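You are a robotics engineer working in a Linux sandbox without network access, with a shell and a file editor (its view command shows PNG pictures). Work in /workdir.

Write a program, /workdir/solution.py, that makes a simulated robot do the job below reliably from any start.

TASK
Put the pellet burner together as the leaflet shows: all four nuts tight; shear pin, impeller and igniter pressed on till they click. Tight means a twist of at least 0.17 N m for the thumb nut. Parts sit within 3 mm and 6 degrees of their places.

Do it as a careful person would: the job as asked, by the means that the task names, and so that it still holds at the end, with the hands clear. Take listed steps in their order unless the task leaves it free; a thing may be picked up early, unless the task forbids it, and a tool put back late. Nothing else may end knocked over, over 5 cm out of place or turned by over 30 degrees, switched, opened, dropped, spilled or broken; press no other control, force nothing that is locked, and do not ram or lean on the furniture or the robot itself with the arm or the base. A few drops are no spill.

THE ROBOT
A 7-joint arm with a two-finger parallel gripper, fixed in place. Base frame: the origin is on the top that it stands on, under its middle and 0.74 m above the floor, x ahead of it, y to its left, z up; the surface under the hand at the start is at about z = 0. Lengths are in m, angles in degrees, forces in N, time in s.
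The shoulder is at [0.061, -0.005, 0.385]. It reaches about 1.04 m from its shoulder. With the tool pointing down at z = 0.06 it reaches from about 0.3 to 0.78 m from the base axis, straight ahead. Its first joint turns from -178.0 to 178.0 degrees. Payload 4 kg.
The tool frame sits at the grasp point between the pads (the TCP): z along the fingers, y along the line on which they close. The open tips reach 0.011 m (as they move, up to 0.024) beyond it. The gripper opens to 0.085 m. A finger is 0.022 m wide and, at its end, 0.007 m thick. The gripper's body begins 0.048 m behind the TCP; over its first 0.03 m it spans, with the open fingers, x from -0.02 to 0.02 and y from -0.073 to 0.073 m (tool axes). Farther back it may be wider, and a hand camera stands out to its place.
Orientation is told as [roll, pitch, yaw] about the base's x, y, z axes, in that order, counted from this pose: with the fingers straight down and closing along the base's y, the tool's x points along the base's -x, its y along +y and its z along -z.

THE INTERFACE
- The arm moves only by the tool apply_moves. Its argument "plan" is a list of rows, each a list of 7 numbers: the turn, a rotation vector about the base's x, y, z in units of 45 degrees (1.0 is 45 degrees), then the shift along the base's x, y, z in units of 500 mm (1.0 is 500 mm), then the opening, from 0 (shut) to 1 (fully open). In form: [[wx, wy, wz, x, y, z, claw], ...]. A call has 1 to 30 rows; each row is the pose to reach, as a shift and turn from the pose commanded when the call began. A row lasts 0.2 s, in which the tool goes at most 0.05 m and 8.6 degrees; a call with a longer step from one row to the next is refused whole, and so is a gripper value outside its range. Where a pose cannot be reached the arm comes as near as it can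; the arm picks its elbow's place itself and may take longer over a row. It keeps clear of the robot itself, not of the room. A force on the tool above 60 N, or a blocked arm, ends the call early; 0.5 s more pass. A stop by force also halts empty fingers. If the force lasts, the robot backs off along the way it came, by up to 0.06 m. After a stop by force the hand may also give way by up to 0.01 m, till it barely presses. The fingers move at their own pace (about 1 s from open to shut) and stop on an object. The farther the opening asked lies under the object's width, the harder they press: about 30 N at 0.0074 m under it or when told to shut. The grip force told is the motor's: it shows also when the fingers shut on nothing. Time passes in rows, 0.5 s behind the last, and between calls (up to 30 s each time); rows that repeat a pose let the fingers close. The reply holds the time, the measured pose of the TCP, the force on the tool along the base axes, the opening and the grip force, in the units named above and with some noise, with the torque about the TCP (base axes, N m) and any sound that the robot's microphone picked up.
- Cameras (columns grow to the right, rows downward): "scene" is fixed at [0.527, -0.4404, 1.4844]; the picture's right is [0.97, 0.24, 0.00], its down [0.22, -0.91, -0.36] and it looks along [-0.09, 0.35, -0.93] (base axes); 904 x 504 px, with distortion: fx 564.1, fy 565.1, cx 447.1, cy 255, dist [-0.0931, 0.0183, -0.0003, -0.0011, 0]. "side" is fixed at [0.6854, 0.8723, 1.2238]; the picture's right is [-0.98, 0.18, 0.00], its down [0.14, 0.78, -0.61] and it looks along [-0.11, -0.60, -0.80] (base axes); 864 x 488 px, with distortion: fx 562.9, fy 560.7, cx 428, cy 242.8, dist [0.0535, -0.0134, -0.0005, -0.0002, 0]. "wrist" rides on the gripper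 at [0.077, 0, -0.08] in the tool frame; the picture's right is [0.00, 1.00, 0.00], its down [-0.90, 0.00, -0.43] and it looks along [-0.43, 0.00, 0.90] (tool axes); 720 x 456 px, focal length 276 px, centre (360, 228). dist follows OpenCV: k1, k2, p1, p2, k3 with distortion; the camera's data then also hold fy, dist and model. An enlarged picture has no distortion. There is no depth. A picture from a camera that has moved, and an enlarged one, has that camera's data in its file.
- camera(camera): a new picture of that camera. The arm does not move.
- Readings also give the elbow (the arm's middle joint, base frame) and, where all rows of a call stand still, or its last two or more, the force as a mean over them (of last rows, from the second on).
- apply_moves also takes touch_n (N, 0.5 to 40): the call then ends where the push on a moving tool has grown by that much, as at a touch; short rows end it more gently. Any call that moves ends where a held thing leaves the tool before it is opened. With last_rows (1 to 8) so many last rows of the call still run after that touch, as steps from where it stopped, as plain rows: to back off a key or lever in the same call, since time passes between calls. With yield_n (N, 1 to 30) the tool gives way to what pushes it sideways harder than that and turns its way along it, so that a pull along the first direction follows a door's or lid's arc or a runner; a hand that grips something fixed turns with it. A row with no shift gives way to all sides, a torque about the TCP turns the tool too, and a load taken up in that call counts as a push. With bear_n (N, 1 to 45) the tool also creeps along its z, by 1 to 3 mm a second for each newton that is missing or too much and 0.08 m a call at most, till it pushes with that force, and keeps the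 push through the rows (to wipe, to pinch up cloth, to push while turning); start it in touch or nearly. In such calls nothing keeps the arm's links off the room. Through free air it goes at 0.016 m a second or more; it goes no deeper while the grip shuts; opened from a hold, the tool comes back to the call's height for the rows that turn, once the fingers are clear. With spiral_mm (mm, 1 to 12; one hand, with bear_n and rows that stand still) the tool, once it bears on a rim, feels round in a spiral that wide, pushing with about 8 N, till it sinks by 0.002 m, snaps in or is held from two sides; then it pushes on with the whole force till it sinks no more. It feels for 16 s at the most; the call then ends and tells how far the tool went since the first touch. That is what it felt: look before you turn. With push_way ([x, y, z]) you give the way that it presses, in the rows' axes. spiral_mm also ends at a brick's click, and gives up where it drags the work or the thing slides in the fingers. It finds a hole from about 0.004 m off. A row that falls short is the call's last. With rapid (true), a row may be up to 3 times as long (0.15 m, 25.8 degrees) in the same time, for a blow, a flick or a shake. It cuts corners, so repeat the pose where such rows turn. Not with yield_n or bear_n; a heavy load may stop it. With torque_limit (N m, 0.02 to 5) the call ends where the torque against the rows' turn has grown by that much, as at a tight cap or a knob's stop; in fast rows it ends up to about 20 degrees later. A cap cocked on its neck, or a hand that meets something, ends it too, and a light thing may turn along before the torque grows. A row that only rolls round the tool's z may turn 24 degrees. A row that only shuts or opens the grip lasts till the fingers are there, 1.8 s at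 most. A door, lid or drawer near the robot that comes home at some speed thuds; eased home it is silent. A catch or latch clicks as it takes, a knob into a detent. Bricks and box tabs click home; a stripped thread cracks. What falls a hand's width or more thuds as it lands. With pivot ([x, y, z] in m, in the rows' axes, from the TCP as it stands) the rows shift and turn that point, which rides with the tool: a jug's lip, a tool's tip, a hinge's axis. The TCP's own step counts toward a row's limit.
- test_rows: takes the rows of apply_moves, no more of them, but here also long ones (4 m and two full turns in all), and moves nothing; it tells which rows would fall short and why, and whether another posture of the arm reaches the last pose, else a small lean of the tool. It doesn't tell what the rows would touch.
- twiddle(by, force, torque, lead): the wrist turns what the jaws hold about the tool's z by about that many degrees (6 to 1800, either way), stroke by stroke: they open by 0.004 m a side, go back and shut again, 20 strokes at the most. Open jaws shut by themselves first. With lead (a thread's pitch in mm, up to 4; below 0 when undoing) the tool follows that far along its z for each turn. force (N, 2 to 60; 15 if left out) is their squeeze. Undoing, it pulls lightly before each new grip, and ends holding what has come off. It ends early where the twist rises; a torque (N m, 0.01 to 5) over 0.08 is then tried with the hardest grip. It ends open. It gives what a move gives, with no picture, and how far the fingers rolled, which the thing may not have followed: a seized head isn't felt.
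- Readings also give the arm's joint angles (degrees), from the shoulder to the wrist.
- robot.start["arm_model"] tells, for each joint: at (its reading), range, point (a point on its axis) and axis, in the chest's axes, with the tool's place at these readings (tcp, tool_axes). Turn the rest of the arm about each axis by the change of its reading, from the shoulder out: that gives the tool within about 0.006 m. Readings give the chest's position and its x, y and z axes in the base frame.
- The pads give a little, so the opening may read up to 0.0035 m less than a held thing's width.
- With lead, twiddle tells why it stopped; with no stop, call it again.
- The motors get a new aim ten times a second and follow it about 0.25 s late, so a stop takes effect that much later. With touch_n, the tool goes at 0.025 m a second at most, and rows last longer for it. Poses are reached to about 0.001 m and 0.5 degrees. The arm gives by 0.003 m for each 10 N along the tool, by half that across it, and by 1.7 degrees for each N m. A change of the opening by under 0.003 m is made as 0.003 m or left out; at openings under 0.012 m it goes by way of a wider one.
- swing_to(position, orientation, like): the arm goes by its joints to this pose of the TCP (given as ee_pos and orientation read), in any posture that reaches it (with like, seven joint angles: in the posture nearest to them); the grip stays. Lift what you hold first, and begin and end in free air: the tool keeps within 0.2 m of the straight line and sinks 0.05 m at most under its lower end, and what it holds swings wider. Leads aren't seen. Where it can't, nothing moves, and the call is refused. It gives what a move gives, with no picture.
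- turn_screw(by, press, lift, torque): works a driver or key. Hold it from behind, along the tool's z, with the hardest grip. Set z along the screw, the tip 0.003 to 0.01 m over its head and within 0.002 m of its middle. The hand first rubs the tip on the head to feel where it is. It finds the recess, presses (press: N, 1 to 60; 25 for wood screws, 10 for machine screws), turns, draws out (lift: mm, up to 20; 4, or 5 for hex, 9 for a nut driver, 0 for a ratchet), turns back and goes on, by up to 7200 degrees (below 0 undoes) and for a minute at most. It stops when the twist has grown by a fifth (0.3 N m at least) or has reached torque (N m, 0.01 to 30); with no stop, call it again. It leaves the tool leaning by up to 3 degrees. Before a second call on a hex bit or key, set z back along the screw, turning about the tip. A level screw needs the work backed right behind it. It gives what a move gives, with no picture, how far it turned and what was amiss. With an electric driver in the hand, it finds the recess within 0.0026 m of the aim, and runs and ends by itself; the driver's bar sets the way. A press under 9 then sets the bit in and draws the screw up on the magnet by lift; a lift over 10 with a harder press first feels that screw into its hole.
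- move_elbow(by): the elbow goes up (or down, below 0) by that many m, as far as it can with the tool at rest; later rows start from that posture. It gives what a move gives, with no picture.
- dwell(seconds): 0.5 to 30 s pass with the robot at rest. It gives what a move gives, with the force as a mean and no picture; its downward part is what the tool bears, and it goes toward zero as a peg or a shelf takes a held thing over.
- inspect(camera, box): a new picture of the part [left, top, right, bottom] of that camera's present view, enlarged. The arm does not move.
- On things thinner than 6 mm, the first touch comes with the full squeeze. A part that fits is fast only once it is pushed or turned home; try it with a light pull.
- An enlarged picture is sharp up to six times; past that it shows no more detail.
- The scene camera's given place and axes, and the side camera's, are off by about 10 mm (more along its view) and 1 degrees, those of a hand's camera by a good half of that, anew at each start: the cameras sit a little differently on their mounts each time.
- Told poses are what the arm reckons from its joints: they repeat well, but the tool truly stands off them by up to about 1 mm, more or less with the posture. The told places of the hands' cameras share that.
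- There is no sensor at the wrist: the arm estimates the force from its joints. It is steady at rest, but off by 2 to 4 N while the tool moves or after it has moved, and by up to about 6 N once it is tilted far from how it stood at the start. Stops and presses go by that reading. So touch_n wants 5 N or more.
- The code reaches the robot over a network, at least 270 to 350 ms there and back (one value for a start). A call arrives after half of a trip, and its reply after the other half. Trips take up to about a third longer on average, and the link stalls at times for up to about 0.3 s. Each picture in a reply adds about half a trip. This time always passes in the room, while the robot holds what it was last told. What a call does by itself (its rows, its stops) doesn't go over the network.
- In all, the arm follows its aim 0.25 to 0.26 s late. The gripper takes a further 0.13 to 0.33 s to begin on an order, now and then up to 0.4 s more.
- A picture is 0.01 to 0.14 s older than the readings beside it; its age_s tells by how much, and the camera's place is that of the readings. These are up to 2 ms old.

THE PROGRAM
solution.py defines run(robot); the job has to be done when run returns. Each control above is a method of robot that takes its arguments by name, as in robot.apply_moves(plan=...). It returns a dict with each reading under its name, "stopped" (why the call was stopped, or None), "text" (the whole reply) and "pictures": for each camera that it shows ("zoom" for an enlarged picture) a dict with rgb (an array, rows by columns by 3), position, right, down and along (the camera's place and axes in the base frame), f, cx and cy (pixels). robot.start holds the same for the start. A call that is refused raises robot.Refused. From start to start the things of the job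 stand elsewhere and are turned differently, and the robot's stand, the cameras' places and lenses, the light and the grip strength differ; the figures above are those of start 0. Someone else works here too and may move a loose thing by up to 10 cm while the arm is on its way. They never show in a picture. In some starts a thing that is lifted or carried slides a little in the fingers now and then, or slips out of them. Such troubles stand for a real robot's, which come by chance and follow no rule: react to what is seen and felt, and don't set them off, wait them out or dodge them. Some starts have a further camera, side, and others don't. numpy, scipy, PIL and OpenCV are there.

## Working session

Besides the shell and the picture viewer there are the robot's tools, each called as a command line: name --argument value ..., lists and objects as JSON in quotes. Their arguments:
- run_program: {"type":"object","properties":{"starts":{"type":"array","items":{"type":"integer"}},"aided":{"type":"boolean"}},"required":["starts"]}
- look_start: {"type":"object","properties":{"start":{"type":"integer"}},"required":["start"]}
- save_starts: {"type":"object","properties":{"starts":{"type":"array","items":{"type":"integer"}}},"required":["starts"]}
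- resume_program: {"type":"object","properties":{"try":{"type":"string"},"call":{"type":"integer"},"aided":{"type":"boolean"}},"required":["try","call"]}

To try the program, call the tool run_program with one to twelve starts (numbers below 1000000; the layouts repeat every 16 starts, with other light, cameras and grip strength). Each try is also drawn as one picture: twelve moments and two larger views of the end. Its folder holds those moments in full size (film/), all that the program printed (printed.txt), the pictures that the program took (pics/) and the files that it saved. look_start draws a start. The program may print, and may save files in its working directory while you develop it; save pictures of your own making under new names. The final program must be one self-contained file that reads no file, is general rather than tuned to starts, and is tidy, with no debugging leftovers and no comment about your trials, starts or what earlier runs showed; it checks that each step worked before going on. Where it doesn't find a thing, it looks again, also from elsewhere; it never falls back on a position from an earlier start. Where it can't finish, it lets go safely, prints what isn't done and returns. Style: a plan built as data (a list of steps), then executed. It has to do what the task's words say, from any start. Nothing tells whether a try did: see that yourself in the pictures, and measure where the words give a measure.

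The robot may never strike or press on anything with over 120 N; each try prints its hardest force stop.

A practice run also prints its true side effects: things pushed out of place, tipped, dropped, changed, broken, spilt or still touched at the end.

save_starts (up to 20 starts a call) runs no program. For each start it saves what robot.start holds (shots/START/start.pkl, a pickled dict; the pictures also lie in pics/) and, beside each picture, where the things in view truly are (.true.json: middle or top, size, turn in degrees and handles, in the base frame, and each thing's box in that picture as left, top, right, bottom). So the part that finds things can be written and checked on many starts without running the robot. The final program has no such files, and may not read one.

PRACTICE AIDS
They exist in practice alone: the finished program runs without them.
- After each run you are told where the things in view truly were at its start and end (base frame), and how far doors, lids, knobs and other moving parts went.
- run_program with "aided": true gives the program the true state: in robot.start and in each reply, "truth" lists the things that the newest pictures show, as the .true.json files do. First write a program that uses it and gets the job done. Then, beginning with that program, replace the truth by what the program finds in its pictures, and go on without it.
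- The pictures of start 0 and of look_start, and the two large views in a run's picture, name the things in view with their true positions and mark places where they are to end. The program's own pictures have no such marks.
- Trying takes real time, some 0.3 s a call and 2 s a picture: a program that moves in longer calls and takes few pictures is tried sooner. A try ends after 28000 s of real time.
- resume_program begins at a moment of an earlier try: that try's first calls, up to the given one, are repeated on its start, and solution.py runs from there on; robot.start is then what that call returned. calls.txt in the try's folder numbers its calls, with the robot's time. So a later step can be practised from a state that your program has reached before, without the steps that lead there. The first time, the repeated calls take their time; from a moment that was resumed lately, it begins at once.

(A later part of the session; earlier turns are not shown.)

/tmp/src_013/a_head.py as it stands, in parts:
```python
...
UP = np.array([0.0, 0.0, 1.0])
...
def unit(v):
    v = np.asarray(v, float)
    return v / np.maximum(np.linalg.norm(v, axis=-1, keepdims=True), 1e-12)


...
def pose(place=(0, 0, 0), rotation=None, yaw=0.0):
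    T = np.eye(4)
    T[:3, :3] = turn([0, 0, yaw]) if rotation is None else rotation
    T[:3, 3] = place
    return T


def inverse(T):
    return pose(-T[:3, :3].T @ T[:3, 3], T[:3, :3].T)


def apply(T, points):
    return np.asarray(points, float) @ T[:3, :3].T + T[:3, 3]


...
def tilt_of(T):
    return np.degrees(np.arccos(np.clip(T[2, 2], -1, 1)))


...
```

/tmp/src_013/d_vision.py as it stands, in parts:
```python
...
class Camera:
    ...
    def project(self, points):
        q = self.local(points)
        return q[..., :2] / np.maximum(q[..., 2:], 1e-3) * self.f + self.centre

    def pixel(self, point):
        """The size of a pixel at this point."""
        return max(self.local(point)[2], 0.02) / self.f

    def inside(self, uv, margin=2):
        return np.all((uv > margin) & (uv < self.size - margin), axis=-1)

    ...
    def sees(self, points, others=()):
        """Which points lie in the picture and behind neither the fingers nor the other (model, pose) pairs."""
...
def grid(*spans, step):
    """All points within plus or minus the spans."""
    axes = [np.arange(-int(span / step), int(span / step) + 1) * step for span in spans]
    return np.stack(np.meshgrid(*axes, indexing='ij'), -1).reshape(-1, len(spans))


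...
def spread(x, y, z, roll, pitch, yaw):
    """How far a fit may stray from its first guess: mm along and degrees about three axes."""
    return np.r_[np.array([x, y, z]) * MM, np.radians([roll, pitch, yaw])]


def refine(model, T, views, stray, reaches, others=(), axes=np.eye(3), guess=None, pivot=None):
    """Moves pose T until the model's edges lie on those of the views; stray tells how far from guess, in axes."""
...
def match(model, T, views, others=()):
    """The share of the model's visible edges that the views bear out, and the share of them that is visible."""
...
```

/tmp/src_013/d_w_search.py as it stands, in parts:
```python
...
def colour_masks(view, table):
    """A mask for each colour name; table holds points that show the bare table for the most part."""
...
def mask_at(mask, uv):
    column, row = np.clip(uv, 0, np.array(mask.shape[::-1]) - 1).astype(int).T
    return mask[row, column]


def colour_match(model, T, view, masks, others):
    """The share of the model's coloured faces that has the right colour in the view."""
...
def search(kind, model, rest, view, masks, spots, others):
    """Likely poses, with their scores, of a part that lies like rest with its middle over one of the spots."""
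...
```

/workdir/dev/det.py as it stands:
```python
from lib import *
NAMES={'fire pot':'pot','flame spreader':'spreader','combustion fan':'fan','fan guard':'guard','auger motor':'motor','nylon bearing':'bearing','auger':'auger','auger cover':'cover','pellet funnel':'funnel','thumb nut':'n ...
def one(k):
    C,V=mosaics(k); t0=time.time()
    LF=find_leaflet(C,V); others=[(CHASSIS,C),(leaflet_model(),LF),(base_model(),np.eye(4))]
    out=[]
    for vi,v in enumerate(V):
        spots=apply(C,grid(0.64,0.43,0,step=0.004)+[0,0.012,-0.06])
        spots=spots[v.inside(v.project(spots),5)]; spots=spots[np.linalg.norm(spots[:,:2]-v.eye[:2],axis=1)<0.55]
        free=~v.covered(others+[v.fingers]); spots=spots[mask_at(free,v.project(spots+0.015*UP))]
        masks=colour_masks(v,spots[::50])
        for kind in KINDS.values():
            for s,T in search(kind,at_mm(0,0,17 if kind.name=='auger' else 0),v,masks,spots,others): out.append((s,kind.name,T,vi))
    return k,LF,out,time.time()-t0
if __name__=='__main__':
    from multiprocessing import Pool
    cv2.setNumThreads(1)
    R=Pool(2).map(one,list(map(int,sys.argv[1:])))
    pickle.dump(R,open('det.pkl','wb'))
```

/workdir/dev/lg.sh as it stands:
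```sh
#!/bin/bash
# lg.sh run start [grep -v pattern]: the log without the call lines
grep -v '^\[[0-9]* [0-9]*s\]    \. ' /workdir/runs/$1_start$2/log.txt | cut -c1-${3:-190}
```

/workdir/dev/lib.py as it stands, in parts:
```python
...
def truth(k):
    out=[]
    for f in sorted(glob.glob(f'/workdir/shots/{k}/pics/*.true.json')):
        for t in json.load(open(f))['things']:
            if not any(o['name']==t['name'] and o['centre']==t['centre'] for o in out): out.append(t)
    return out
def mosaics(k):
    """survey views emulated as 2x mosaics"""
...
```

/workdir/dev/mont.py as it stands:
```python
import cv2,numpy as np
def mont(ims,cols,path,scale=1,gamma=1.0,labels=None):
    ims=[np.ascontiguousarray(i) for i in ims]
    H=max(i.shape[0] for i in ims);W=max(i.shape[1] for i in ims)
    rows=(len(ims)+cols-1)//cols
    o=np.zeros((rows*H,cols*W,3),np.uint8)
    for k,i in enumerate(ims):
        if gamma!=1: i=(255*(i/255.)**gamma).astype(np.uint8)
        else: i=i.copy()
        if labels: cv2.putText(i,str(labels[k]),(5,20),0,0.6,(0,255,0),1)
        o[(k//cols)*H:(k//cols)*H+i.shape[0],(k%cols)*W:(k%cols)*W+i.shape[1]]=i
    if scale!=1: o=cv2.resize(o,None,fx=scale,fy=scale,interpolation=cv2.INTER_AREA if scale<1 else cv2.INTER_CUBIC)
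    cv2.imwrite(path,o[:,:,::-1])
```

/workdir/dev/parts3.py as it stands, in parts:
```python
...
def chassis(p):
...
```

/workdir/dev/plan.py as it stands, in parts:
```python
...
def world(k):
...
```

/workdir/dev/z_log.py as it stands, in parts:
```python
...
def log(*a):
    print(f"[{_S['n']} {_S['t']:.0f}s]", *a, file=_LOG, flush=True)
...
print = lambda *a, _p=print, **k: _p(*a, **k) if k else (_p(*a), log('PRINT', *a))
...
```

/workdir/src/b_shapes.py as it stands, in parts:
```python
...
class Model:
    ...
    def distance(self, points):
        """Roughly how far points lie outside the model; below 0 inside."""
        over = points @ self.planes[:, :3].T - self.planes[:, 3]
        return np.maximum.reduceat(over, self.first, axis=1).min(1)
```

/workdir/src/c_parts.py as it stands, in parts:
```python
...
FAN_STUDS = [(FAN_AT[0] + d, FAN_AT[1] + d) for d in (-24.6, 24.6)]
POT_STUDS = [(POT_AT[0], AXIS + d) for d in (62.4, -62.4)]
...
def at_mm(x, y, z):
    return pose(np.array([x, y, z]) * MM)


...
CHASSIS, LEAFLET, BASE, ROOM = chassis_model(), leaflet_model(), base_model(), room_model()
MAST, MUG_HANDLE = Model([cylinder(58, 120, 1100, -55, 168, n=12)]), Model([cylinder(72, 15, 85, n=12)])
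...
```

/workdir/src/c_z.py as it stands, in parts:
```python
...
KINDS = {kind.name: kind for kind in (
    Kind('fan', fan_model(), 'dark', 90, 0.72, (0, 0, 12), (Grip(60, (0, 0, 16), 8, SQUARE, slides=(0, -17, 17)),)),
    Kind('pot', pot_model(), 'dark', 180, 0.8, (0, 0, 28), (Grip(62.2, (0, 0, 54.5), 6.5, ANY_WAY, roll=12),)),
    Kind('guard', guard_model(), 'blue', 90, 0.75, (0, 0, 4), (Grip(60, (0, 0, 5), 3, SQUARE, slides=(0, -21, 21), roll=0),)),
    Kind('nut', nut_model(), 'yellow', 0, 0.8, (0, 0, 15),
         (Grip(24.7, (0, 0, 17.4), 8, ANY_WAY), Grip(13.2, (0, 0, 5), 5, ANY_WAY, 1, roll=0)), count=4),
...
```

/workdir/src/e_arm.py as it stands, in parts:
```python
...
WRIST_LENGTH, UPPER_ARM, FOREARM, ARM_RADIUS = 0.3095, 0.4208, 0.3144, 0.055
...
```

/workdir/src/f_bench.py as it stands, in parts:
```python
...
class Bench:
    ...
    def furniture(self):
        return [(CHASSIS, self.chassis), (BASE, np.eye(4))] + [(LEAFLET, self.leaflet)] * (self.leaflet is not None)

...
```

```bash
cd /workdir/dev; cat > /tmp/t1.py <<'E'
import sys; sys.path.insert(0,'/workdir/dev')
from lib import *
from det import NAMES
for k in (0,3,5,6,2,9):
    ch,views=mosaics(k); b=Bench(None,ch)
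    t=[t for t in truth(k) if t['name']=='combustion fan'][0]; c=np.array(t['centre']); K=KINDS['fan']
    vs=[v for v in views if v.sees(c[None]+grid(.03,.03,0,step=.03),b.furniture()).all()]
    if not vs: continue
    v=min(vs,key=lambda v:np.linalg.norm(v.eye-c))
    tab=apply(b.table,grid(.6,.4,0,step=.03)); tab=tab[v.inside(v.project(tab),5)]
    masks=colour_masks(v,tab); spots=c*[1,1,0]+grid(.04,.04,0,step=.004)
    T=pose(c*[1,1,0],yaw=t['yaw']); T=refine(K.model,T,[v],spread(5,5,1,.5,.5,8),(4,3,2,2),b.furniture())
    print(k,'true pose match',match(K.model,T,[v],b.furniture()),colour_match(K.model,T,v,masks,b.furniture()), 'dark at middle',mask_at(masks['dark'],v.project(apply(T,K.model.middle)[None])), 'px',v.pixel(c)*1e3)
    for r in K.rests:
        f=search(K,K.model,r,v,masks,spots,b.furniture())
        s,T2=max(f,key=lambda x:x[0]); print('   ',round(tilt_of(r)),round(s,2),(apply(T2,K.model.middle)-c)*1e3, colour_match(K.model,T2,v,masks,b.furniture()))
E
python /tmp/t1.py
```

```text
0 true pose match (np.float64(0.7463034100882744), np.float64(1.0)) 0.9325 dark at middle [False] px 1.0264399118532943
    0 0.58 [ 3.652  1.541 -0.764] 0.8625
    90 0.74 [ 15.947 -12.26   16.649] 0.765
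    180 1.0 [-0.269 -0.035 -2.483] 0.8625
3 true pose match (np.float64(0.7792327588803627), np.float64(1.0)) 0.98 dark at middle [False] px 1.0438081473261351
    0 0.43 [-3.269  3.07  -1.399] 0.8725
    90 0.43 [-2.977 12.958 17.414] 0.8025
    180 1.02 [-1.106 -1.671 -2.291] 0.8975
5 true pose match (np.float64(0.8003518953377377), np.float64(1.0)) 0.99 dark at middle [False] px 1.0183147862725146
    0 0.5 [-2.017 -2.698  0.02 ] 0.8775
    90 0.4 [ -5.587 -11.19   16.217] 0.849624060150376
    180 1.07 [ 0.401  0.26  -0.94 ] 0.89
6 true pose match (np.float64(0.8076801054657025), np.float64(1.0)) 0.975 dark at middle [False] px 1.0332555763392097
    0 0.49 [ 2.358  1.042 -0.725] 0.92
    90 0.54 [ 13.165 -12.244  16.708] 0.9047619047619048
    180 1.07 [-2.115 -0.109 -2.687] 0.8875
2 true pose match (np.float64(0.8188142609859433), np.float64(1.0)) 0.975 dark at middle [False] px 1.0160275548170923
    0 1.11 [-0.431 -1.222 -1.107] 0.9775
    90 0.82 [-19.371  -8.002  17.107] 0.89
    180 1.08 [-0.313 -1.12  -1.388] 0.895
9 true pose match (np.float64(0.778511137238029), np.float64(1.0)) 0.9625 dark at middle [False] px 1.0443678163487213
    0 1.07 [-1.301  0.077 -2.797] 0.955
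    90 0.4 [-8.214 -2.606 16.903] 0.7975
    180 1.02 [-1.293  0.017 -2.873] 0.88
```

```bash
cd /workdir; dev/lg.sh 017 2 170 | sed -n 1,60p | tail -n +8 | head -50; echo; dev/lg.sh 017 3 170 | sed -n 12,50p
```

```text
[56 128s] refit fan 1.09 (142.5 263.1 -0.4 | [-0.2  0.3] 37.0) d[-0.2  -0.08  0.11] r[-0.49  0.11  0.07] vs-truth [-0.52 -1.83 -0.77] yaw -0 tilt 0 
[61 138s] PRINT fan: the fingers did not close on the fan
[61 138s] FIT fan snap 61
[61 138s] choose == fan hold (2.7 -0.0 28.8 | [  0. -12.] 180.0) w 60 cost 1.0 open 74 
[64 141s] refit fan 0.05 (142.5 263.1 -0.4 | [-0.2  0.3] 37.0) d[0. 0. 0.] r[0. 0. 0.] vs-truth [ 8.48 77.17 -0.77] yaw 7 tilt 0 
[71 146s] refit cover 1.01 (107.1 363.2 -0.5 | [-0.3 -0.5] 56.5) d[ 0.01  0.28 -0.54] r[ 0.16  0.09 -0.09] vs-truth [-0.14 -1.88 -1.08] yaw -0 tilt 0 
[71 146s] refit guard 0.89 (-3.7 297.8 0.3 | [0.4 0.7] 54.5) d[ 0.32  0.3  -0.25] r[ 0.01 -0.29  0.06] vs-truth [-0.7  -2.18 -0.34] yaw 0 tilt 0 
[71 146s] refit impeller 0.89 (312.5 270.4 0.3 | [-0.3  0.1] 20.6) d[ 0.43 -0.09 -0.6 ] r[-0.23  0.25 -0.22] vs-truth [-0.53 -2.53  0.31] yaw -0 tilt 0 
[71 146s] refit bearing 0.94 (35.9 233.3 0.1 | [-0.  -0.3] 11.4) d[-0.6  -0.43  0.02] r[ 0.08 -0.32 -0.19] vs-truth [-1.15 -1.67 -0.11] yaw -1 tilt 0 
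[71 146s] look_round [142.48 263.17  12.23] 
[71 146s] PRINT fan: the fan was not where it had been
[71 146s] FIT fan snap 71
[71 146s] choose == fan hold (-4.0 2.0 -2.7 | [-162.3    4.    58.7] 5.0) w 60 cost 4.4 open 78 
[76 157s] refit fan 1.24 (133.8 185.1 25.0 | [-180.    -0.    -0.3] -149.5) d[0.28 2.   1.53] r[0.2  0.11 0.13] vs-truth [-0.23 -0.88 -0.59] yaw 0 tilt 0 
[81 169s] gauge d[ 0.    1.35 -0.57] r[ 3.79 -0.32 -3.9 ] m [0.73 0.94] vs-truth [-0.04 -1.07  0.57] yaw 1 tilt 0 
[83 175s] REFUSED swing_to it found no way there; nothing moved
[88 187s] sink by 28.0 -> -29.6 off [-327.04  404.17] 
[91 190s] refit fan 1.26 (38.4 472.6 29.7 | [ 87.4  55.5 -87. ] -35.7) d[ 0.02 -0.24 -0.72] r[-0.47 -0.01 -0.6 ] vs-truth [ 0.37 -1.54 -0.33] yaw 24 tilt 90 
[91 190s] lay_aside  
[91 190s] choose == fan hold (-10.8 0.0 14.1 | [137.9  -0.  115.7] 180.0) w 60 cost 3.7 open 74 cpu 2
[91 190s] PRINT fan: there is no free way
[91 190s] FIT fan snap 91
[91 190s] choose == fan hold (-10.8 0.0 14.1 | [137.9  -0.  115.7] 180.0) w 60 cost 3.7 open 74 
[91 190s] PRINT fan: there is no free way
[91 190s] FIT fan snap 91
[91 190s] choose == fan hold (-10.8 0.0 14.1 | [137.9  -0.  115.7] 180.0) w 60 cost 3.7 open 74 cpu 2
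[91 190s] PRINT fan: there is no free way
[91 190s] FIT fan snap 91
[91 190s] choose == fan hold (-10.8 0.0 14.1 | [137.9  -0.  115.7] 180.0) w 60 cost 3.7 open 74 cpu 2
[91 190s] PRINT fan: there is no free way
[91 190s] FIT fan snap 91
[91 190s] choose == fan hold (-10.8 0.0 14.1 | [137.9  -0.  115.7] 180.0) w 60 cost 3.7 open 74 
[91 190s] PRINT fan: there is no free way
[91 190s] FIT fan snap 91
[91 190s] choose == fan hold (-10.8 0.0 14.1 | [137.9  -0.  115.7] 180.0) w 60 cost 3.7 open 74 
[91 190s] PRINT fan: there is no free way
[91 190s] FIT fan snap 91
[91 190s] choose == fan hold (-10.8 0.0 14.1 | [137.9  -0.  115.7] 180.0) w 60 cost 3.7 open 74 
[91 190s] PRINT fan: there is no free way
[91 190s] FIT fan snap 91
[91 190s] choose == fan hold (-10.8 0.0 14.1 | [137.9  -0.  115.7] 180.0) w 60 cost 3.7 open 74 
[91 190s] PRINT fan: there is no free way
[91 190s] FIT fan snap 91
[91 190s] choose == fan hold (-10.8 0.0 14.1 | [137.9  -0.  115.7] 180.0) w 60 cost 3.7 open 74 
[91 190s] PRINT fan: there is no free way
[91 190s] FIT fan snap 91
[91 190s] choose == fan hold (-10.8 0.0 14.1 | [137.9  -0.  115.7] 180.0) w 60 cost 3.7 open 74 
[91 190s] PRINT fan: there is no free way
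[91 190s] FIT fan snap 91
[91 190s] choose == fan hold (-10.8 0.0 14.1 | [137.9  -0.  115.7] 180.0) w 60 cost 3.7 open 74 

[100 170s] look_round [203.01  87.45 148.  ] 
[100 170s] FIT fan snap 100
[100 170s] choose == fan hold (-2.9 0.0 1.6 | [169.1  -0.  -61.6] -0.0) w 60 cost 3.3 open 74 
[105 181s] refit fan 1.22 (196.7 91.0 25.0 | [179.8  -0.    1. ] -109.6) d[0.23 0.51 0.9 ] r[-0.33 -0.02 -0.32] vs-truth [-0.38  0.93 -0.56] yaw -1 tilt 0 
[110 190s] gauge d[-0.34 -0.33  0.34] r[-0.21  0.26  0.14] m [0.76 0.93] vs-truth [ 0.25  1.28 -0.37] yaw 0 tilt 0 
[116 213s] sink by 28.0 -> -30.1 off [ 94.95 531.39] 
[119 216s] refit fan 1.35 (453.3 370.9 29.6 | [ 3.6 89.8 -3.6] -55.5) d[ 0.02 -0.31 -0.26] r[-0.13  0.1  -0.01] vs-truth [-0.47  0.99 -0.34] yaw 35 tilt 90 
[119 216s] lay_aside  cpu 2
[119 216s] choose == fan hold (-3.3 0.0 29.2 | [  0. -45.] -0.0) w 60 cost 3.7 open 74 
[125 237s] refit fan 1.21 (465.9 347.9 29.6 | [-13.   88.8  12.8] 103.4) d[ 12.68 -23.04  -0.02] r[  0.06  -0.58 179.96] vs-truth [-0.33 -0.2  -0.29] yaw 14 tilt 90 
[131 248s] PRINT fan: the fingers did not close on the fan
[131 248s] FIT fan snap 131
[131 248s] choose == fan hold (-2.3 0.0 29.6 | [  0. -40.] -0.0) w 60 cost 3.7 open 74 
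[137 270s] refit fan 1.35 (454.2 359.0 29.8 | [ 12.3  89.2 -12.2] -56.6) d[-11.76  11.08   0.24] r[ -0.08  -0.51 167.97] vs-truth [ 0.03  0.95 -0.12] yaw 13 tilt 90 
[143 286s] PRINT fan: the fingers did not close on the fan
[143 286s] FIT fan snap 143
[143 286s] choose == fan hold (-3.3 0.0 29.2 | [  0. -45.] -0.0) w 60 cost 3.7 open 74 
[146 289s] refit fan 0.66 (476.2 361.2 30.2 | [-11.6  88.9  11.5] 97.6) d[21.98  2.27  0.38] r[   0.09    0.57 -175.5 ] vs-truth [-13.62  -6.12   0.34] yaw 15 tilt 90 
[152 306s] PRINT fan: the fingers did not close on the fan
[152 306s] FIT fan snap 152
[152 306s] choose == fan hold (-3.3 0.0 29.2 | [  0. -45.] -0.0) w 60 cost 3.7 open 74 
[155 308s] refit fan 0.65 (498.4 361.2 29.6 | [ 67.2  70.5 -67. ] -15.0) d[22.23  0.02 -0.67] r[ -0.34  -0.7  145.58] vs-truth [-5.25  1.93 -0.45] yaw -9 tilt 90 
[155 308s] PRINT fan: the fan needs another hold
[155 308s] FIT fan snap 155
[155 308s] choose == fan hold (-3.3 2.7 28.9 | [-15.9 -43.4  -6.4] 11.7) w 60 cost 5.7 open 81 
[161 332s] refit fan 1.31 (498.4 334.5 29.6 | [-63.3  72.8  63.2] -4.0) d[  0.   -26.79   0.05] r[ -0.45   0.08 179.98] vs-truth [ 0.05 -0.22 -0.4 ] yaw 2 tilt 90 
[161 332s] PRINT fan: the fan needs another hold
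[161 332s] FIT fan snap 161
[161 332s] choose == fan hold (-9.0 1.9 22.0 | [ 27.5  50.  -13.2] -156.2) w 60 cost 6.8 open 85 
[167 345s] refit fan 1.28 (503.9 359.7 29.9 | [ 16.8  88.6 -16.7] -80.9) d[ 5.45 25.25  0.28] r[ -0.26   0.4  179.93] vs-truth [ 0.18  0.4  -0.07] yaw 15 tilt 90 
[167 345s] PRINT fan: the fan needs another hold
[167 345s] FIT fan snap 167
[167 345s] choose == fan hold (-20.3 2.7 28.9 | [-15.9 -43.4  -6.4] 11.7) w 60 cost 6.4 open 81 
[173 358s] refit fan 1.28 (498.6 334.4 29.6 | [-32.7  85.5  32.5] 36.0) d[ -5.3  -25.27  -0.33] r[ -0.32   0.2  179.96] vs-truth [ 0.23 -0.24 -0.42] yaw 42 tilt 90 
[173 358s] PRINT fan: the fan needs another hold
[173 358s] FIT fan snap 173
[173 358s] choose == fan hold (-9.0 1.9 22.0 | [ 27.5  50.  -13.2] -156.2) w 60 cost 6.7 open 85 
[179 371s] refit fan 1.27 (503.6 359.8 29.8 | [ 13.4  89.  -13.3] -85.2) d[ 5.02 25.35  0.3 ] r[   0.29   -0.21 -179.97] vs-truth [-0.1   0.48 -0.1 ] yaw 11 tilt 90 
[179 371s] PRINT fan: the fan needs another hold
```

```bash
cd /workdir; grep -h "reach" runs/01[5-8]_start*/log.txt | cut -c1-420 | head -12; echo; grep -h REFUSED runs/01[2-8]_start*/log.txt | cut -c1-200 | sed 's/^\[[0-9 s]*\]//' | sort | uniq -c; grep -h "CURVE\|released" runs/018_start0/log.txt | cut -c1-260
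```

```text
[253 518s]    . apply_moves 11 {'touch_n': 16.0} p [103.  466.1 608.9] F [ 0. -2.  1.] Mz -0.12 w 17.7 g 34 q [ 85  26  -2  34   3 118 -55]  out of reach, approached as far as the arm can: row 11 (row 11: joint 6 at its end (1 is at the shoulder); short by 0.004 m and 1.0 degrees)
[254 522s]    . apply_moves 11 {'touch_n': 16.0} p [103.1 464.5 613.1] F [-0. -1.  2.] Mz -0.15 w 17.7 g 34 q [ 86  26   1  34   1 118 -54]  out of reach, approached as far as the arm can: row 2 (row 2: joint 6 at its end (1 is at the shoulder); short by 0.006 m and 1.0 degrees)
[255 526s]    . apply_moves 11 {'touch_n': 16.0} p [102.8 463.5 616.9] F [-1. -1.  1.] Mz -0.17 w 17.7 g 34 q [ 86  25   1  34   1 118 -54]  out of reach, approached as far as the arm can: row 2 (row 2: joint 6 at its end (1 is at the shoulder); short by 0.006 m and 1.0 degrees)
[256 529s]    . apply_moves 11 {'touch_n': 16.0} p [103.  463.4 620. ] F [-1. -0.  1.] Mz -0.04 w 17.7 g 34 q [ 86  25   1  34   1 118 -54]  out of reach, approached as far as the arm can: row 2 (row 2: joint 6 at its end (1 is at the shoulder); short by 0.006 m and 1.0 degrees)
[258 534s]    . apply_moves 2  p [102.7 461.6 622.1] F [-0. -0.  1.] Mz -0.08 w 28.4 g 0 q [ 86  24   1  34   1 118 -54]  out of reach, approached as far as the arm can: row 1 (row 1: joint 6 at its end (1 is at the shoulder); short by 0.008 m and 0.0 degrees) | heard: thud
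[259 536s]    . apply_moves 3  p [102.9 461.7 623. ] F [-0.  0.  1.] Mz -0.15 w 28.4 g 0 q [ 86  25   1  34   1 118 -54]  out of reach, approached as far as the arm can: row 1 (row 1: the arm would meet the robot's body; short by 0.038 m and 0.0 degrees)
[126 240s]    . apply_moves 20  p [468.1 346.4  76.6] F [1. 1. 2.] Mz -0.01 w 74.0 g 0 q [ 31  92  -2  11 -16 118 154]  out of reach, approached as far as the arm can: row 9 (row 9: joint 6 at its end (1 is at the shoulder); short by 0.003 m and 4.0 degrees)
[127 242s]    . apply_moves 14  p [464.8 346.6  76.3] F [-0.  1.  1.] Mz 0.16 w 74.0 g 0 q [ 30  93 -18  10  -1 118 154]  out of reach, approached as far as the arm can: row 1 (row 1: joint 6 at its end (1 is at the shoulder); short by 0.004 m and 5.0 degrees)
[128 243s]    . apply_moves 14 {'touch_n': 6.0} p [463.6 346.1  75.8] F [-1.  2.  1.] Mz 0.24 w 74.0 g 0 q [ 31  92 -18  12   0 117 155]  out of reach, approached as far as the arm can: row 1 (row 1: joint 6 at its end (1 is at the shoulder); short by 0.003 m and 6.0 degrees)
[131 248s]    . apply_moves 14  p [461.8 346.3  76.2] F [-0.  2.  0.] Mz 0.06 w 74.4 g 0 q [ 31  92 -17  12   0 117 156]  out of reach, approached as far as the arm can: row 1 (row 1: joint 6 at its end (1 is at the shoulder); short by 0.004 m and 6.0 degrees)
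[132 251s]    . apply_moves 6  p [457.3 343.2 182.5] F [ 1.  0. -0.] Mz 0.02 w 74.4 g 0 q [ 28  80 -24  24   4 118 152]  out of reach, approached as far as the arm can: row 3 (row 3: joint 6 at its end (1 is at the shoulder); short by 0.028 m and 1.0 degrees)

      1  REFUSED apply_moves row 1 steps farther than a row can; nothing moved
     14  REFUSED swing_to it found no way there; nothing moved
[179 357s] CURVE from 1801 deg step 6 M0 0.06: 0.03* 0.02* 0.13* -0.05* 0.08* 0.11* 0.02* 0.08* 0.09* 0.00* 0.07* 0.12* 0.11* 0.07* 0.03* 0.14* -0.04* 0.00* 0.01* 0.04* 0.10* 0.01* 0.12* 0.10* 0.12* 0.07*
[180 359s]    released by 0.02
[208 392s] CURVE from 1950 deg step 6 M0 0.13: 0.09+ 0.06+ 0.09+ 0.13 0.15 0.23 0.13 0.06 0.05 -0.04 0.08 0.17 0.12 0.20 0.12 0.06 0.01 0.20 0.08 0.03 0.16 0.15 0.10 0.08 0.10 0.05
[209 394s]    released by -0.07
[236 425s] CURVE from 2100 deg step 6 M0 0.15: 0.22 0.11 0.18 0.18 0.19 0.21 0.17 0.28 0.19 0.23 0.16 0.16 0.26 0.24 0.25 0.14 0.05 0.11 0.06 0.06 0.00 -0.06 0.00 0.15 0.05
[237 427s]    released by -0.02
[265 460s] CURVE from 2250 deg step 6 M0 0.24: 0.24 0.20+ 0.32+ 0.33+ 0.31+ 0.27+ 0.33+ 0.29+ 0.34+ 0.30+ 0.21+ 0.26+ 0.25+ 0.26+ 0.23+ 0.24+ 0.18+ 0.18+ 0.12+ 0.01 0.07+ 0.06 0.04 0.01 0.08 0.10
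[266 462s]    released by -0.03
[294 494s] CURVE from 2400 deg step 6 M0 0.20: 0.20 0.26 0.17 0.24 0.27 0.29 0.22 0.22+ 0.34+ 0.27+ 0.32+ 0.28+ 0.25+ 0.17+ 0.16+ 0.16+ 0.04+ 0.10+ 0.00+ 0.06 0.00 0.06 0.11 -0.01 -0.04 -0.04
[295 496s]    released by 0.02
[323 528s] CURVE from 2550 deg step 6 M0 0.20: 0.12 0.26 0.27 0.27 0.26 0.29 0.23 0.27 0.21 0.20+ 0.25 0.30 0.26 0.22+ 0.26+ 0.12+ 0.15+ 0.11+ 0.10+ 0.08+ 0.00 0.04 0.11 0.04 0.10 0.05
[324 530s]    released by 0.12
[352 563s] CURVE from 2701 deg step 6 M0 0.16: 0.24 0.13 0.23 0.17 0.35 0.17 0.21 0.28 0.23 0.35 0.32 0.36+ 0.38+ 0.26 0.21 0.23+ 0.25+ 0.27+ 0.06+ 0.10+ 0.11 0.19 0.04 0.09 0.03 0.05
[353 565s]    released by 0.04
[483 874s] CURVE from 1801 deg step 2 M0 0.33: 0.31* 0.32* 0.42* 0.40* 0.40* 0.28* 0.27* 0.29* 0.20+ 0.13+ -0.03+ 0.02+ -0.12+ 0.10 0.33 0.46 0.44 0.53+ 0.41+ 0.38+ 0.46+ 0.38+ 0.31+ 0.41* 0.43* 0.30* 0.29* 0.32* 0.20* -0.07*
[484 876s]    released by -0.03
```

```bash
cd /workdir; for k in 1 4 12; do echo start $k; grep -h "CURVE\|NUT\|sits nut" runs/018_start$k/log.txt | cut -c1-230; done; sed -n '/NUT height/,+14p' runs/018_start4/log.txt | head -16 | cut -c1-170
```

```text
start 1
[96 186s] check sits nut 1.19 (112.2 44.9 8.2 | [0.1 0.1] 141.8) d[-0.03  0.06  5.2 ] r[-0.01  0.06  0.  ] vs-truth [ 1.52 -0.14  0.93] yaw -0 tilt 0 
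[96 186s] NUT height 5.20 plain True stroke 150
[176 360s] CURVE from 1802 deg step 6 M0 0.10: 0.03* -0.05* -0.03* 0.08* 0.05* 0.17* 0.15* 0.15* 0.02* -0.03* -0.02* -0.01* -0.03* 0.08* 0.08* 0.02* 0.04* 0.08* 0.08* 0.12* 0.13* 0.06* -0.04* -0.05* -0.06*
[205 397s] CURVE from 1951 deg step 6 M0 0.02: -0.03 -0.03 0.01 0.13 0.04 0.04 0.06 -0.02 0.07 -0.02 0.00 -0.11 -0.06 -0.05 0.02 0.00 0.20 0.11 0.08 -0.05 0.01 0.02 -0.02 0.00 0.00 -0.02
[233 434s] CURVE from 2101 deg step 6 M0 -0.01: -0.02* -0.06* -0.01* -0.01* 0.08* -0.02* -0.09* 0.00* 0.03* -0.02+ 0.06 0.16 0.16 0.07 0.17 0.15 0.33 0.22 0.46 0.61+ 0.50+ 0.43* 0.25* 0.25* -0.09*
[262 470s] CURVE from 2252 deg step 6 M0 -0.01: 0.20* 0.19* 0.19* -0.05+ 0.43 0.58+ 0.44* 0.44* 0.26* 0.19* 0.05* -0.06+ 0.23 0.62+ 0.36* 0.40* 0.30* 0.18* 0.00* -0.05+ -0.06 0.40+ 0.37* 0.32* 0.22* 0.16*
[290 506s] CURVE from 2402 deg step 6 M0 0.03: 0.20* 0.19* 0.16* 0.05* -0.11+ 0.34 0.42+ 0.27* 0.34* 0.24* 0.24* 0.02+ 0.03 0.54+ 0.55+ 0.33* 0.26* 0.17* 0.13* -0.04+ 0.04 0.66+ 0.39* 0.23* 0.23*
[319 542s] CURVE from 2552 deg step 6 M0 0.12: 0.42* 0.33* 0.19* 0.07* -0.10* -0.15+ 0.40 0.47+ 0.38* 0.31* 0.26* 0.15* 0.13* -0.06+ 0.31 0.53+ 0.28* 0.05* 0.13* 0.06* -0.06+ -0.09+ 0.37+ 0.50+ 0.36* 0.29*
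[347 577s] CURVE from 2703 deg step 6 M0 0.06: 0.48* 0.41* 0.25* 0.10* 0.19* -0.02+ 0.25 0.49+ 0.46* 0.46* 0.22* 0.13* 0.02* -0.13+ 0.33 0.49+ 0.24* 0.02* 0.02* -0.08* -0.16+ -0.03 0.44+ 0.34* 0.30*
[350 580s] check sits nut 1.19 (111.7 44.5 2.9 | [ 0.1 -0.1] 139.3) d[-0.45  0.58 -0.1 ] r[ 0.15 -0.04 -0.  ] vs-truth [1.09 0.35 0.63] yaw 0 tilt 0 
[371 617s] check sits nut 0.97 (112.0 -79.5 8.5 | [-0. -0.] 112.0) d[0.35 0.34 5.41] r[ 0.   -0.06  0.  ] vs-truth [ 1.42 -0.39  0.9 ] yaw 0 tilt 0 
[371 617s] NUT height 5.41 plain False stroke 150
[475 900s] CURVE from 1801 deg step 2 M0 0.12: 0.25* 0.18* 0.10* 0.06* 0.07* 0.11* -0.05+ -0.08+ 0.18 0.32 0.57 0.46 0.38 0.46 0.44+ 0.35+ 0.66+ 0.41+ 0.48+ 0.52+ 0.26+ 0.41* 0.49* 0.41* 0.42* 0.30* 0.31* 0.22* 0.37* 0.22*
[478 903s] check sits nut 0.98 (112.2 -79.8 3.5 | [-0.1  0.3] 109.5) d[0.06 0.08 0.42] r[-0.17  0.18 -0.  ] vs-truth [ 1.18 -0.62  0.92] yaw -0 tilt 0 
start 4
[97 187s] check sits nut 1.17 (112.3 44.7 8.6 | [-0.   0.2] 140.6) d[-0.21  0.05  5.71] r[-0.2   0.12  0.  ] vs-truth [-1.44  0.65  0.84] yaw -0 tilt 0 
[97 187s] NUT height 5.71 plain True stroke 150
[178 367s] CURVE from 1799 deg step 6 M0 -0.14: 0.02* -0.06* 0.08* -0.05* 0.06* 0.08* -0.05* 0.00* -0.02* 0.00* -0.07* -0.01* 0.08* -0.19* -0.20* 0.00* 0.02* 0.03* -0.02* -0.06* -0.03* 0.08* -0.18* -0.02* -0.07* 0.05*
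[207 404s] CURVE from 1949 deg step 6 M0 -0.07: -0.14* -0.20* -0.07* -0.10* -0.05* 0.14* -0.02* -0.07* 0.08* -0.04* 0.03* -0.03* 0.01* 0.09* 0.01* -0.05* 0.12* -0.07* 0.04* -0.03* 0.00* 0.00* -0.06* 0.03* 0.03* -0.02*
[235 440s] CURVE from 2099 deg step 6 M0 -0.13: -0.07 0.00 -0.05 -0.04 0.05 0.01 -0.07 0.08 -0.05 0.04 -0.13 -0.12 0.23 0.03 0.15 0.08 0.02 0.08 0.34 0.20 0.47 0.33+ 0.13+ 0.05* 0.14*
[264 478s] CURVE from 2249 deg step 6 M0 -0.12: 0.24* 0.05* 0.08* -0.03* -0.12+ -0.10 0.24+ 0.33+ 0.14* 0.37* 0.07* 0.05* -0.16+ -0.18 0.32+ 0.25+ 0.28* -0.05* 0.09* 0.01* 0.04+ -0.02 0.30+ 0.28+ 0.10* 0.03*
[293 515s] CURVE from 2399 deg step 6 M0 0.22: 0.27+ 0.17* 0.05* 0.17* 0.00+ 0.02+ 0.22 0.23+ 0.09+ 0.25* 0.06* -0.01* 0.02+ -0.07+ 0.27 0.34+ 0.28+ 0.19* 0.06* 0.02* -0.16+ -0.12+ 0.10 0.25+ 0.20+ 0.14*
[322 552s] CURVE from 2549 deg step 6 M0 -0.01: 0.18+ 0.20* 0.17* 0.10+ 0.10+ 0.18 -0.18 0.05 0.08+ 0.42+ 0.47* 0.19+ 0.12+ 0.28 0.44 -0.03 0.15 0.03 0.06 0.01 -0.05 0.03 -0.04 -0.07 -0.10 0.03
[350 587s] CURVE from 2698 deg step 6 M0 -0.13: 0.21+ 0.40+ 0.23* -0.05* 0.07* -0.01+ 0.13+ 0.38+ 0.18+ 0.20* 0.18* 0.03* 0.07+ -0.03+ 0.02 0.27+ 0.15+ 0.28* 0.14* 0.03* -0.09+ -0.13+ 0.29 0.23+ 0.02+
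[353 590s] check sits nut 0.99 (112.9 45.9 3.7 | [0. 0.] 143.7) d[ 1.03 -0.57  0.74] r[-0.06  0.08  0.  ] vs-truth [-0.21  0.    0.86] yaw -0 tilt 0 
[375 629s] check sits nut 1.17 (112.4 -79.8 8.3 | [0.  0.1] 108.0) d[ 0.13 -0.1   5.41] r[-0.05  0.11 -0.  ] vs-truth [-0.86  0.9   0.86] yaw -0 tilt 0 
[375 629s] NUT height 5.41 plain False stroke 150
[497 978s] CURVE from 1801 deg step 2 M0 -0.19: -0.02* 0.00* 0.06* -0.10* 0.07* -0.03* 0.11* 0.02* 0.02* 0.07* 0.00* 0.02* -0.03* -0.07* 0.07* 0.17* 0.00* 0.06* 0.16* 0.12* 0.04* 0.08* 0.07* 0.15* 0.02+ 0.11+ -0.04+ -0.07+ -0.13+ 
[500 980s] check sits nut 0.98 (112.5 -80.0 3.6 | [-0.1  0. ] 111.3) d[-0.12 -0.24  0.66] r[-0.11  0.04  0.  ] vs-truth [-1.13  0.78  1.11] yaw 0 tilt 0 
start 12
[91 170s] check sits nut 1.14 (111.9 44.7 8.9 | [0.1 0.1] 147.9) d[0.12 0.48 5.97] r[ 0.07  0.13 -0.  ] vs-truth [ 0.11 -0.5   0.81] yaw -0 tilt 0 
[91 170s] NUT height 5.97 plain True stroke 150
[172 344s] CURVE from 1799 deg step 6 M0 0.09: 0.26 0.20+ 0.31+ 0.34+ 0.25+ 0.28+ 0.28+ 0.20+ 0.36+ 0.29+ 0.33+ 0.24+ 0.21+ 0.21 0.18 0.21 0.19+ 0.11+ 0.11 0.10 0.09 0.02 0.04 0.01 0.02 -0.01
[201 379s] CURVE from 1949 deg step 6 M0 -0.02: -0.01 -0.08 0.00 -0.11 -0.04 -0.04 -0.01 -0.06 0.00 0.06 -0.03 0.05 0.01 0.03 -0.04 -0.12 -0.02 -0.11 0.01 -0.03 0.07 -0.01 0.02 -0.12 -0.08 0.09
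[230 413s] CURVE from 2100 deg step 6 M0 -0.09: -0.11* 0.00* 0.05* -0.02* -0.02* -0.04* 0.07* -0.01* 0.11* 0.07* 0.14* -0.12* -0.09+ -0.07 0.00 -0.10 -0.04 0.00 0.06 -0.11 -0.01 0.07 0.06 -0.01 0.10 0.00
[258 446s] CURVE from 2250 deg step 6 M0 0.02: 0.13 0.18 0.04 0.13 0.10 0.10 0.08 0.21 0.13 0.06 0.22 0.19 0.02 0.18 0.02 0.07 0.12 -0.03 0.11 -0.03 0.05 0.10 -0.08 -0.05 0.02
[287 480s] CURVE from 2400 deg step 6 M0 0.02: -0.02 0.23 0.18 0.28 0.21 0.29 0.24 0.28+ 0.36+ 0.16+ 0.42+ 0.46+ 0.35+ 0.09+ 0.01 0.07 0.14 0.02 0.24 -0.02 0.14 -0.11 0.09 -0.09 0.14 0.04
[315 513s] CURVE from 2550 deg step 6 M0 -0.11: 0.03* -0.24* 0.01* -0.08* 0.03* -0.06* 0.02* -0.13* -0.10* -0.09* 0.02* -0.12* 0.07* -0.06* -0.17* 0.15* -0.17* -0.15* 0.10* -0.02* -0.01* -0.23* -0.03* 0.03* -0.09*
[343 546s] CURVE from 2700 deg step 6 M0 0.07: -0.04 0.00 -0.12 -0.02 -0.09 0.02 -0.10 -0.04 -0.06 0.01 0.08 0.03 -0.23 -0.04 -0.01 -0.14 -0.14 0.05 0.02 -0.05 -0.17 -0.15 -0.13 0.01 -0.02
[346 549s] check sits nut 1.13 (112.3 44.5 5.5 | [0.2 0.2] 143.2) d[-0.24  0.28  2.54] r[0.09 0.16 0.  ] vs-truth [-0.24 -0.7   0.38] yaw -0 tilt 0 
[371 590s] check sits nut 0.95 (112.6 -79.9 8.6 | [0.1 0. ] -141.7) d[-0.28 -0.21  5.58] r[-0.07  0.05 -0.  ] vs-truth [-0.71 -0.12  0.77] yaw -0 tilt 0 
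[371 590s] NUT height 5.58 plain False stroke 150
[472 850s] CURVE from 1801 deg step 2 M0 -0.06: 0.20* -0.02* -0.10* -0.02* 0.02* -0.03+ -0.19+ -0.26+ -0.22+ -0.34+ -0.13 0.03 0.00 0.05 0.16 0.15 0.20 0.27 0.31 0.22 0.44 0.23 0.49 0.48 0.35+ 0.54+ 0.44+ 0.32+ 0.39+ 0.18+
[475 854s] check sits nut 1.19 (112.7 -80.1 3.3 | [0.2 0.2] -142.2) d[-0.41 -0.19  0.27] r[-0.24  0.21 -0.  ] vs-truth [-0.8  -0.07  0.46] yaw 0 tilt 0 
[97 187s] NUT height 5.71 plain True stroke 150
[98 188s]    . apply_moves 1  p [ 341.5 -191.5  158.7] F [-1.  1.  1.] Mz 0.03 w 34.8 g 0 q [-35  29  -1 126   1  25   4]  
[99 193s]    . swing_to   p [ 341.7 -191.5  158.2] F [0. 1. 0.] Mz 0.10 w 34.8 g 0 q [-35  29  -1 125   1  26  74]  
[100 194s]    . apply_moves 1  p [ 340.8 -191.5  134.5] F [-2.  1.  0.] Mz 0.10 w 34.8 g 0 q [-35  33  -1 126   1  21  74]  
[101 195s]    . apply_moves 1  p [ 341.  -191.5  134.9] F [-1.  1.  0.] Mz 0.06 w 34.8 g 0 q [-35  33  -1 126   1  21  74]  mean force: [-1.3, 0.72, 0.21]
[102 196s]    . apply_moves 1  p [ 341.4 -191.7  126.7] F [ 0.  1. -0.] Mz -0.05 w 34.8 g 0 q [-35  34  -1 126   2  20  74]  
[103 198s]    . apply_moves 5 {'touch_n': 6.0} p [ 341.1 -191.2  104.5] F [1. 0. 0.] Mz 0.04 w 34.8 g 0 q [-35  38  -1 127   2  15  73]  
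[104 200s]    . apply_moves 1  p [ 341.4 -192.   104.5] F [ 2. -2.  0.] Mz -0.06 w 23.2 g 25 q [-35  38  -1 127   2  15  73]  mean force: [1.04, -0.8, 0.28]
[105 202s]    . apply_moves 7  p [ 341.5 -192.4  104.2] F [ 0. -2.  1.] Mz -0.10 w 23.2 g 25 q [ -4  45  43 128 -63  33 -12]  
[106 204s]    . apply_moves 1  p [ 341.  -191.5  104.2] F [-0.  0.  0.] Mz -0.06 w 33.6 g 0 q [ -4  45  43 128 -63  33 -12]  mean force: [-0.14, -0.34, 0.49]
[107 209s]    . apply_moves 19  p [ 341.1 -191.6  104.1] F [-0.  0. -1.] Mz 0.04 w 33.6 g 0 q [-29  38   7 128 -17  15  92]  
[108 211s]    . apply_moves 1  p [ 341.4 -191.8  104.2] F [ 1. -2. -1.] Mz 0.03 w 24.8 g 25 q [-29  38   7 128 -17  15  92]  mean force: [0.17, -0.83, -0.93]
[109 214s]    . apply_moves 7  p [ 341.5 -192.   104.2] F [ 1. -4. -1.] Mz -0.03 w 24.4 g 25 q [  4  51  57 129 -71  43  -4]  
[110 215s]    . apply_moves 1  p [ 340.9 -190.5  103.9] F [-1.  1. -0.] Mz 0.10 w 33.6 g 0 q [  4  51  57 129 -71  44  -5]  mean force: [-0.26, -1.28, -1.28]
[111 220s]    . apply_moves 19  p [ 340.4 -190.8  102.6] F [-1.  1.  1.] Mz 0.11 w 33.6 g 0 q [-17  40  24 128 -47  21 121]  
[375 629s] NUT height 5.41 plain False stroke 150
```

```bash
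cd /workdir/dev; cat > /tmp/t2.py <<'E'
import sys; sys.path.insert(0,'/workdir/dev')
from plan import *
for k in range(16):
    b,h=world(k); kin=b.kinematics; out=[]
    for at,z in [(a,55) for a in FAN_STUDS]+[(a,25) for a in POT_STUDS]:
        p=(b.chassis@at_mm(*at,z))[:3,3]; w=p+WRIST_LENGTH*UP; s=kin.shoulder; d=np.linalg.norm(w-s); u=unit(w-s)
        al=(UPPER_ARM**2-FOREARM**2+d*d)/(2*d); r=np.sqrt(max(UPPER_ARM**2-al**2,0)); up=unit(UP-u*u[2]); side=np.cross(u,up)
        res=[]
        for lim in (45,90):
            a=np.radians(np.linspace(-lim,lim,31))[:,None]; E=s+al*u+r*(np.cos(a)*up+np.sin(a)*side)
            res.append(min(m.distance(apply(inverse(T),E)).min() for m,T in [(ROOM,b.table),(MAST,np.eye(4)),(LEAFLET,b.leaflet)])-ARM_RADIUS)
        out.append('%3.0f/%3.0f'%(res[0]*1e3,res[1]*1e3))
    print(k,apply(inverse(b.chassis),kin.shoulder).round(2),out)
import re
for f in sorted(glob.glob('/workdir/runs/01[78]_start*/log.txt')):
    q=np.array([list(map(int,m.split())) for m in re.findall(r' q \[([^\]]*)\]',open(f).read())])
    print(f[14:26],q.min(0),q.max(0))
E
python /tmp/t2.py
```

```text
0 [ 0.28 -0.25  0.32] ['268/140', '298/138', '299/155', '269/137']
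1 [-0.08 -0.24  0.32] ['257/248', '290/212', '280/155', '290/146']
2 [-0.19 -0.2   0.32] ['194/132', '217/125', '250/100', '289/123']
3 [-0.18 -0.24  0.32] ['294/162', '294/148', '278/131', '308/144']
4 [-0.08 -0.24  0.32] ['257/241', '289/205', '278/149', '288/141']
5 [-0.08 -0.24  0.32] ['257/236', '289/199', '280/141', '289/130']
6 [ 0.32 -0.24  0.32] ['116/115', '143/128', '155/144', ' 91/ 91']
7 [-0.08 -0.24  0.32] ['258/252', '290/214', '279/153', '289/139']
8 [-0.13 -0.19  0.32] ['278/140', '261/130', '232/102', '269/104']
9 [-0.08 -0.24  0.32] ['258/236', '289/197', '278/132', '288/115']
10 [0.46 0.3  0.32] ['110/ 57', ' 62/ -1', '109/ 41', '173/100']
11 [-0.34 -0.26  0.32] ['269/153', '295/155', '271/179', '290/203']
12 [ 0.18 -0.26  0.32] ['280/128', '307/141', '322/190', '305/151']
13 [-0.24 -0.25  0.32] ['218/177', '245/170', '295/167', '310/183']
14 [-0.23 -0.24  0.32] ['299/147', '287/140', '284/139', '317/159']
15 [-0.24 -0.24  0.32] ['302/140', '291/134', '289/133', '315/152']
017_start0/l [-116   -5  -11   27  -77    4 -140] [ 48  79  88 143  36  83 144]
017_start10/ [  -7   -9  -16   12  -77    8 -100] [ 85  98  78 132  66  85 150]
017_start2/l [ -56  -10  -62   57  -39   12 -100] [ 82  90   4 143  21  98 119]
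017_start3/l [-118   -9  -56   10  -82  -38 -152] [ 68  93   6 138 169 118 159]
017_start5/l [-116  -10   -8   58  -77    1 -100] [ 66  66  83 143  24  77 150]
017_start6/l [-115  -10  -10   27  -78    4 -101] [ 97  83  85 141  79  81 153]
017_start8/l [-101   -5  -10   39  -78    2 -100] [ 85  73  87 144  40 100 152]
017_start9/l [-117   -6  -20   70  -78    2 -127] [ 69  66  84 144  37  77 154]
018_start0/l [-113   -5   -8   82  -80    4  -99] [ 41  67  84 143  39  77 154]
018_start1/l [-111   -5   -8   82  -80    2 -100] [ 66  65  79 143  34  77 149]
018_start11/ [-58 -10  -2  38 -76  31 -99] [ 57  75  82 108   2  84 125]
018_start12/ [-116   -9  -11   61  -81    8  -99] [ 30  64  95 144  41  84 157]
018_start13/ [ -58   -9   -6   37  -77   21 -100] [ 81  77  82 121  10  77 138]
018_start14/ [ -92   -9   -3   37  -78   12 -100] [ 71  77  85 135   6  84 143]
018_start4/l [-108   -5  -18   60  -79    3 -100] [ 64  61  70 143  37  84 145]
018_start7/l [-118  -21   -8   58  -78    0 -107] [ 64  68  81 144  68  84 145]
```

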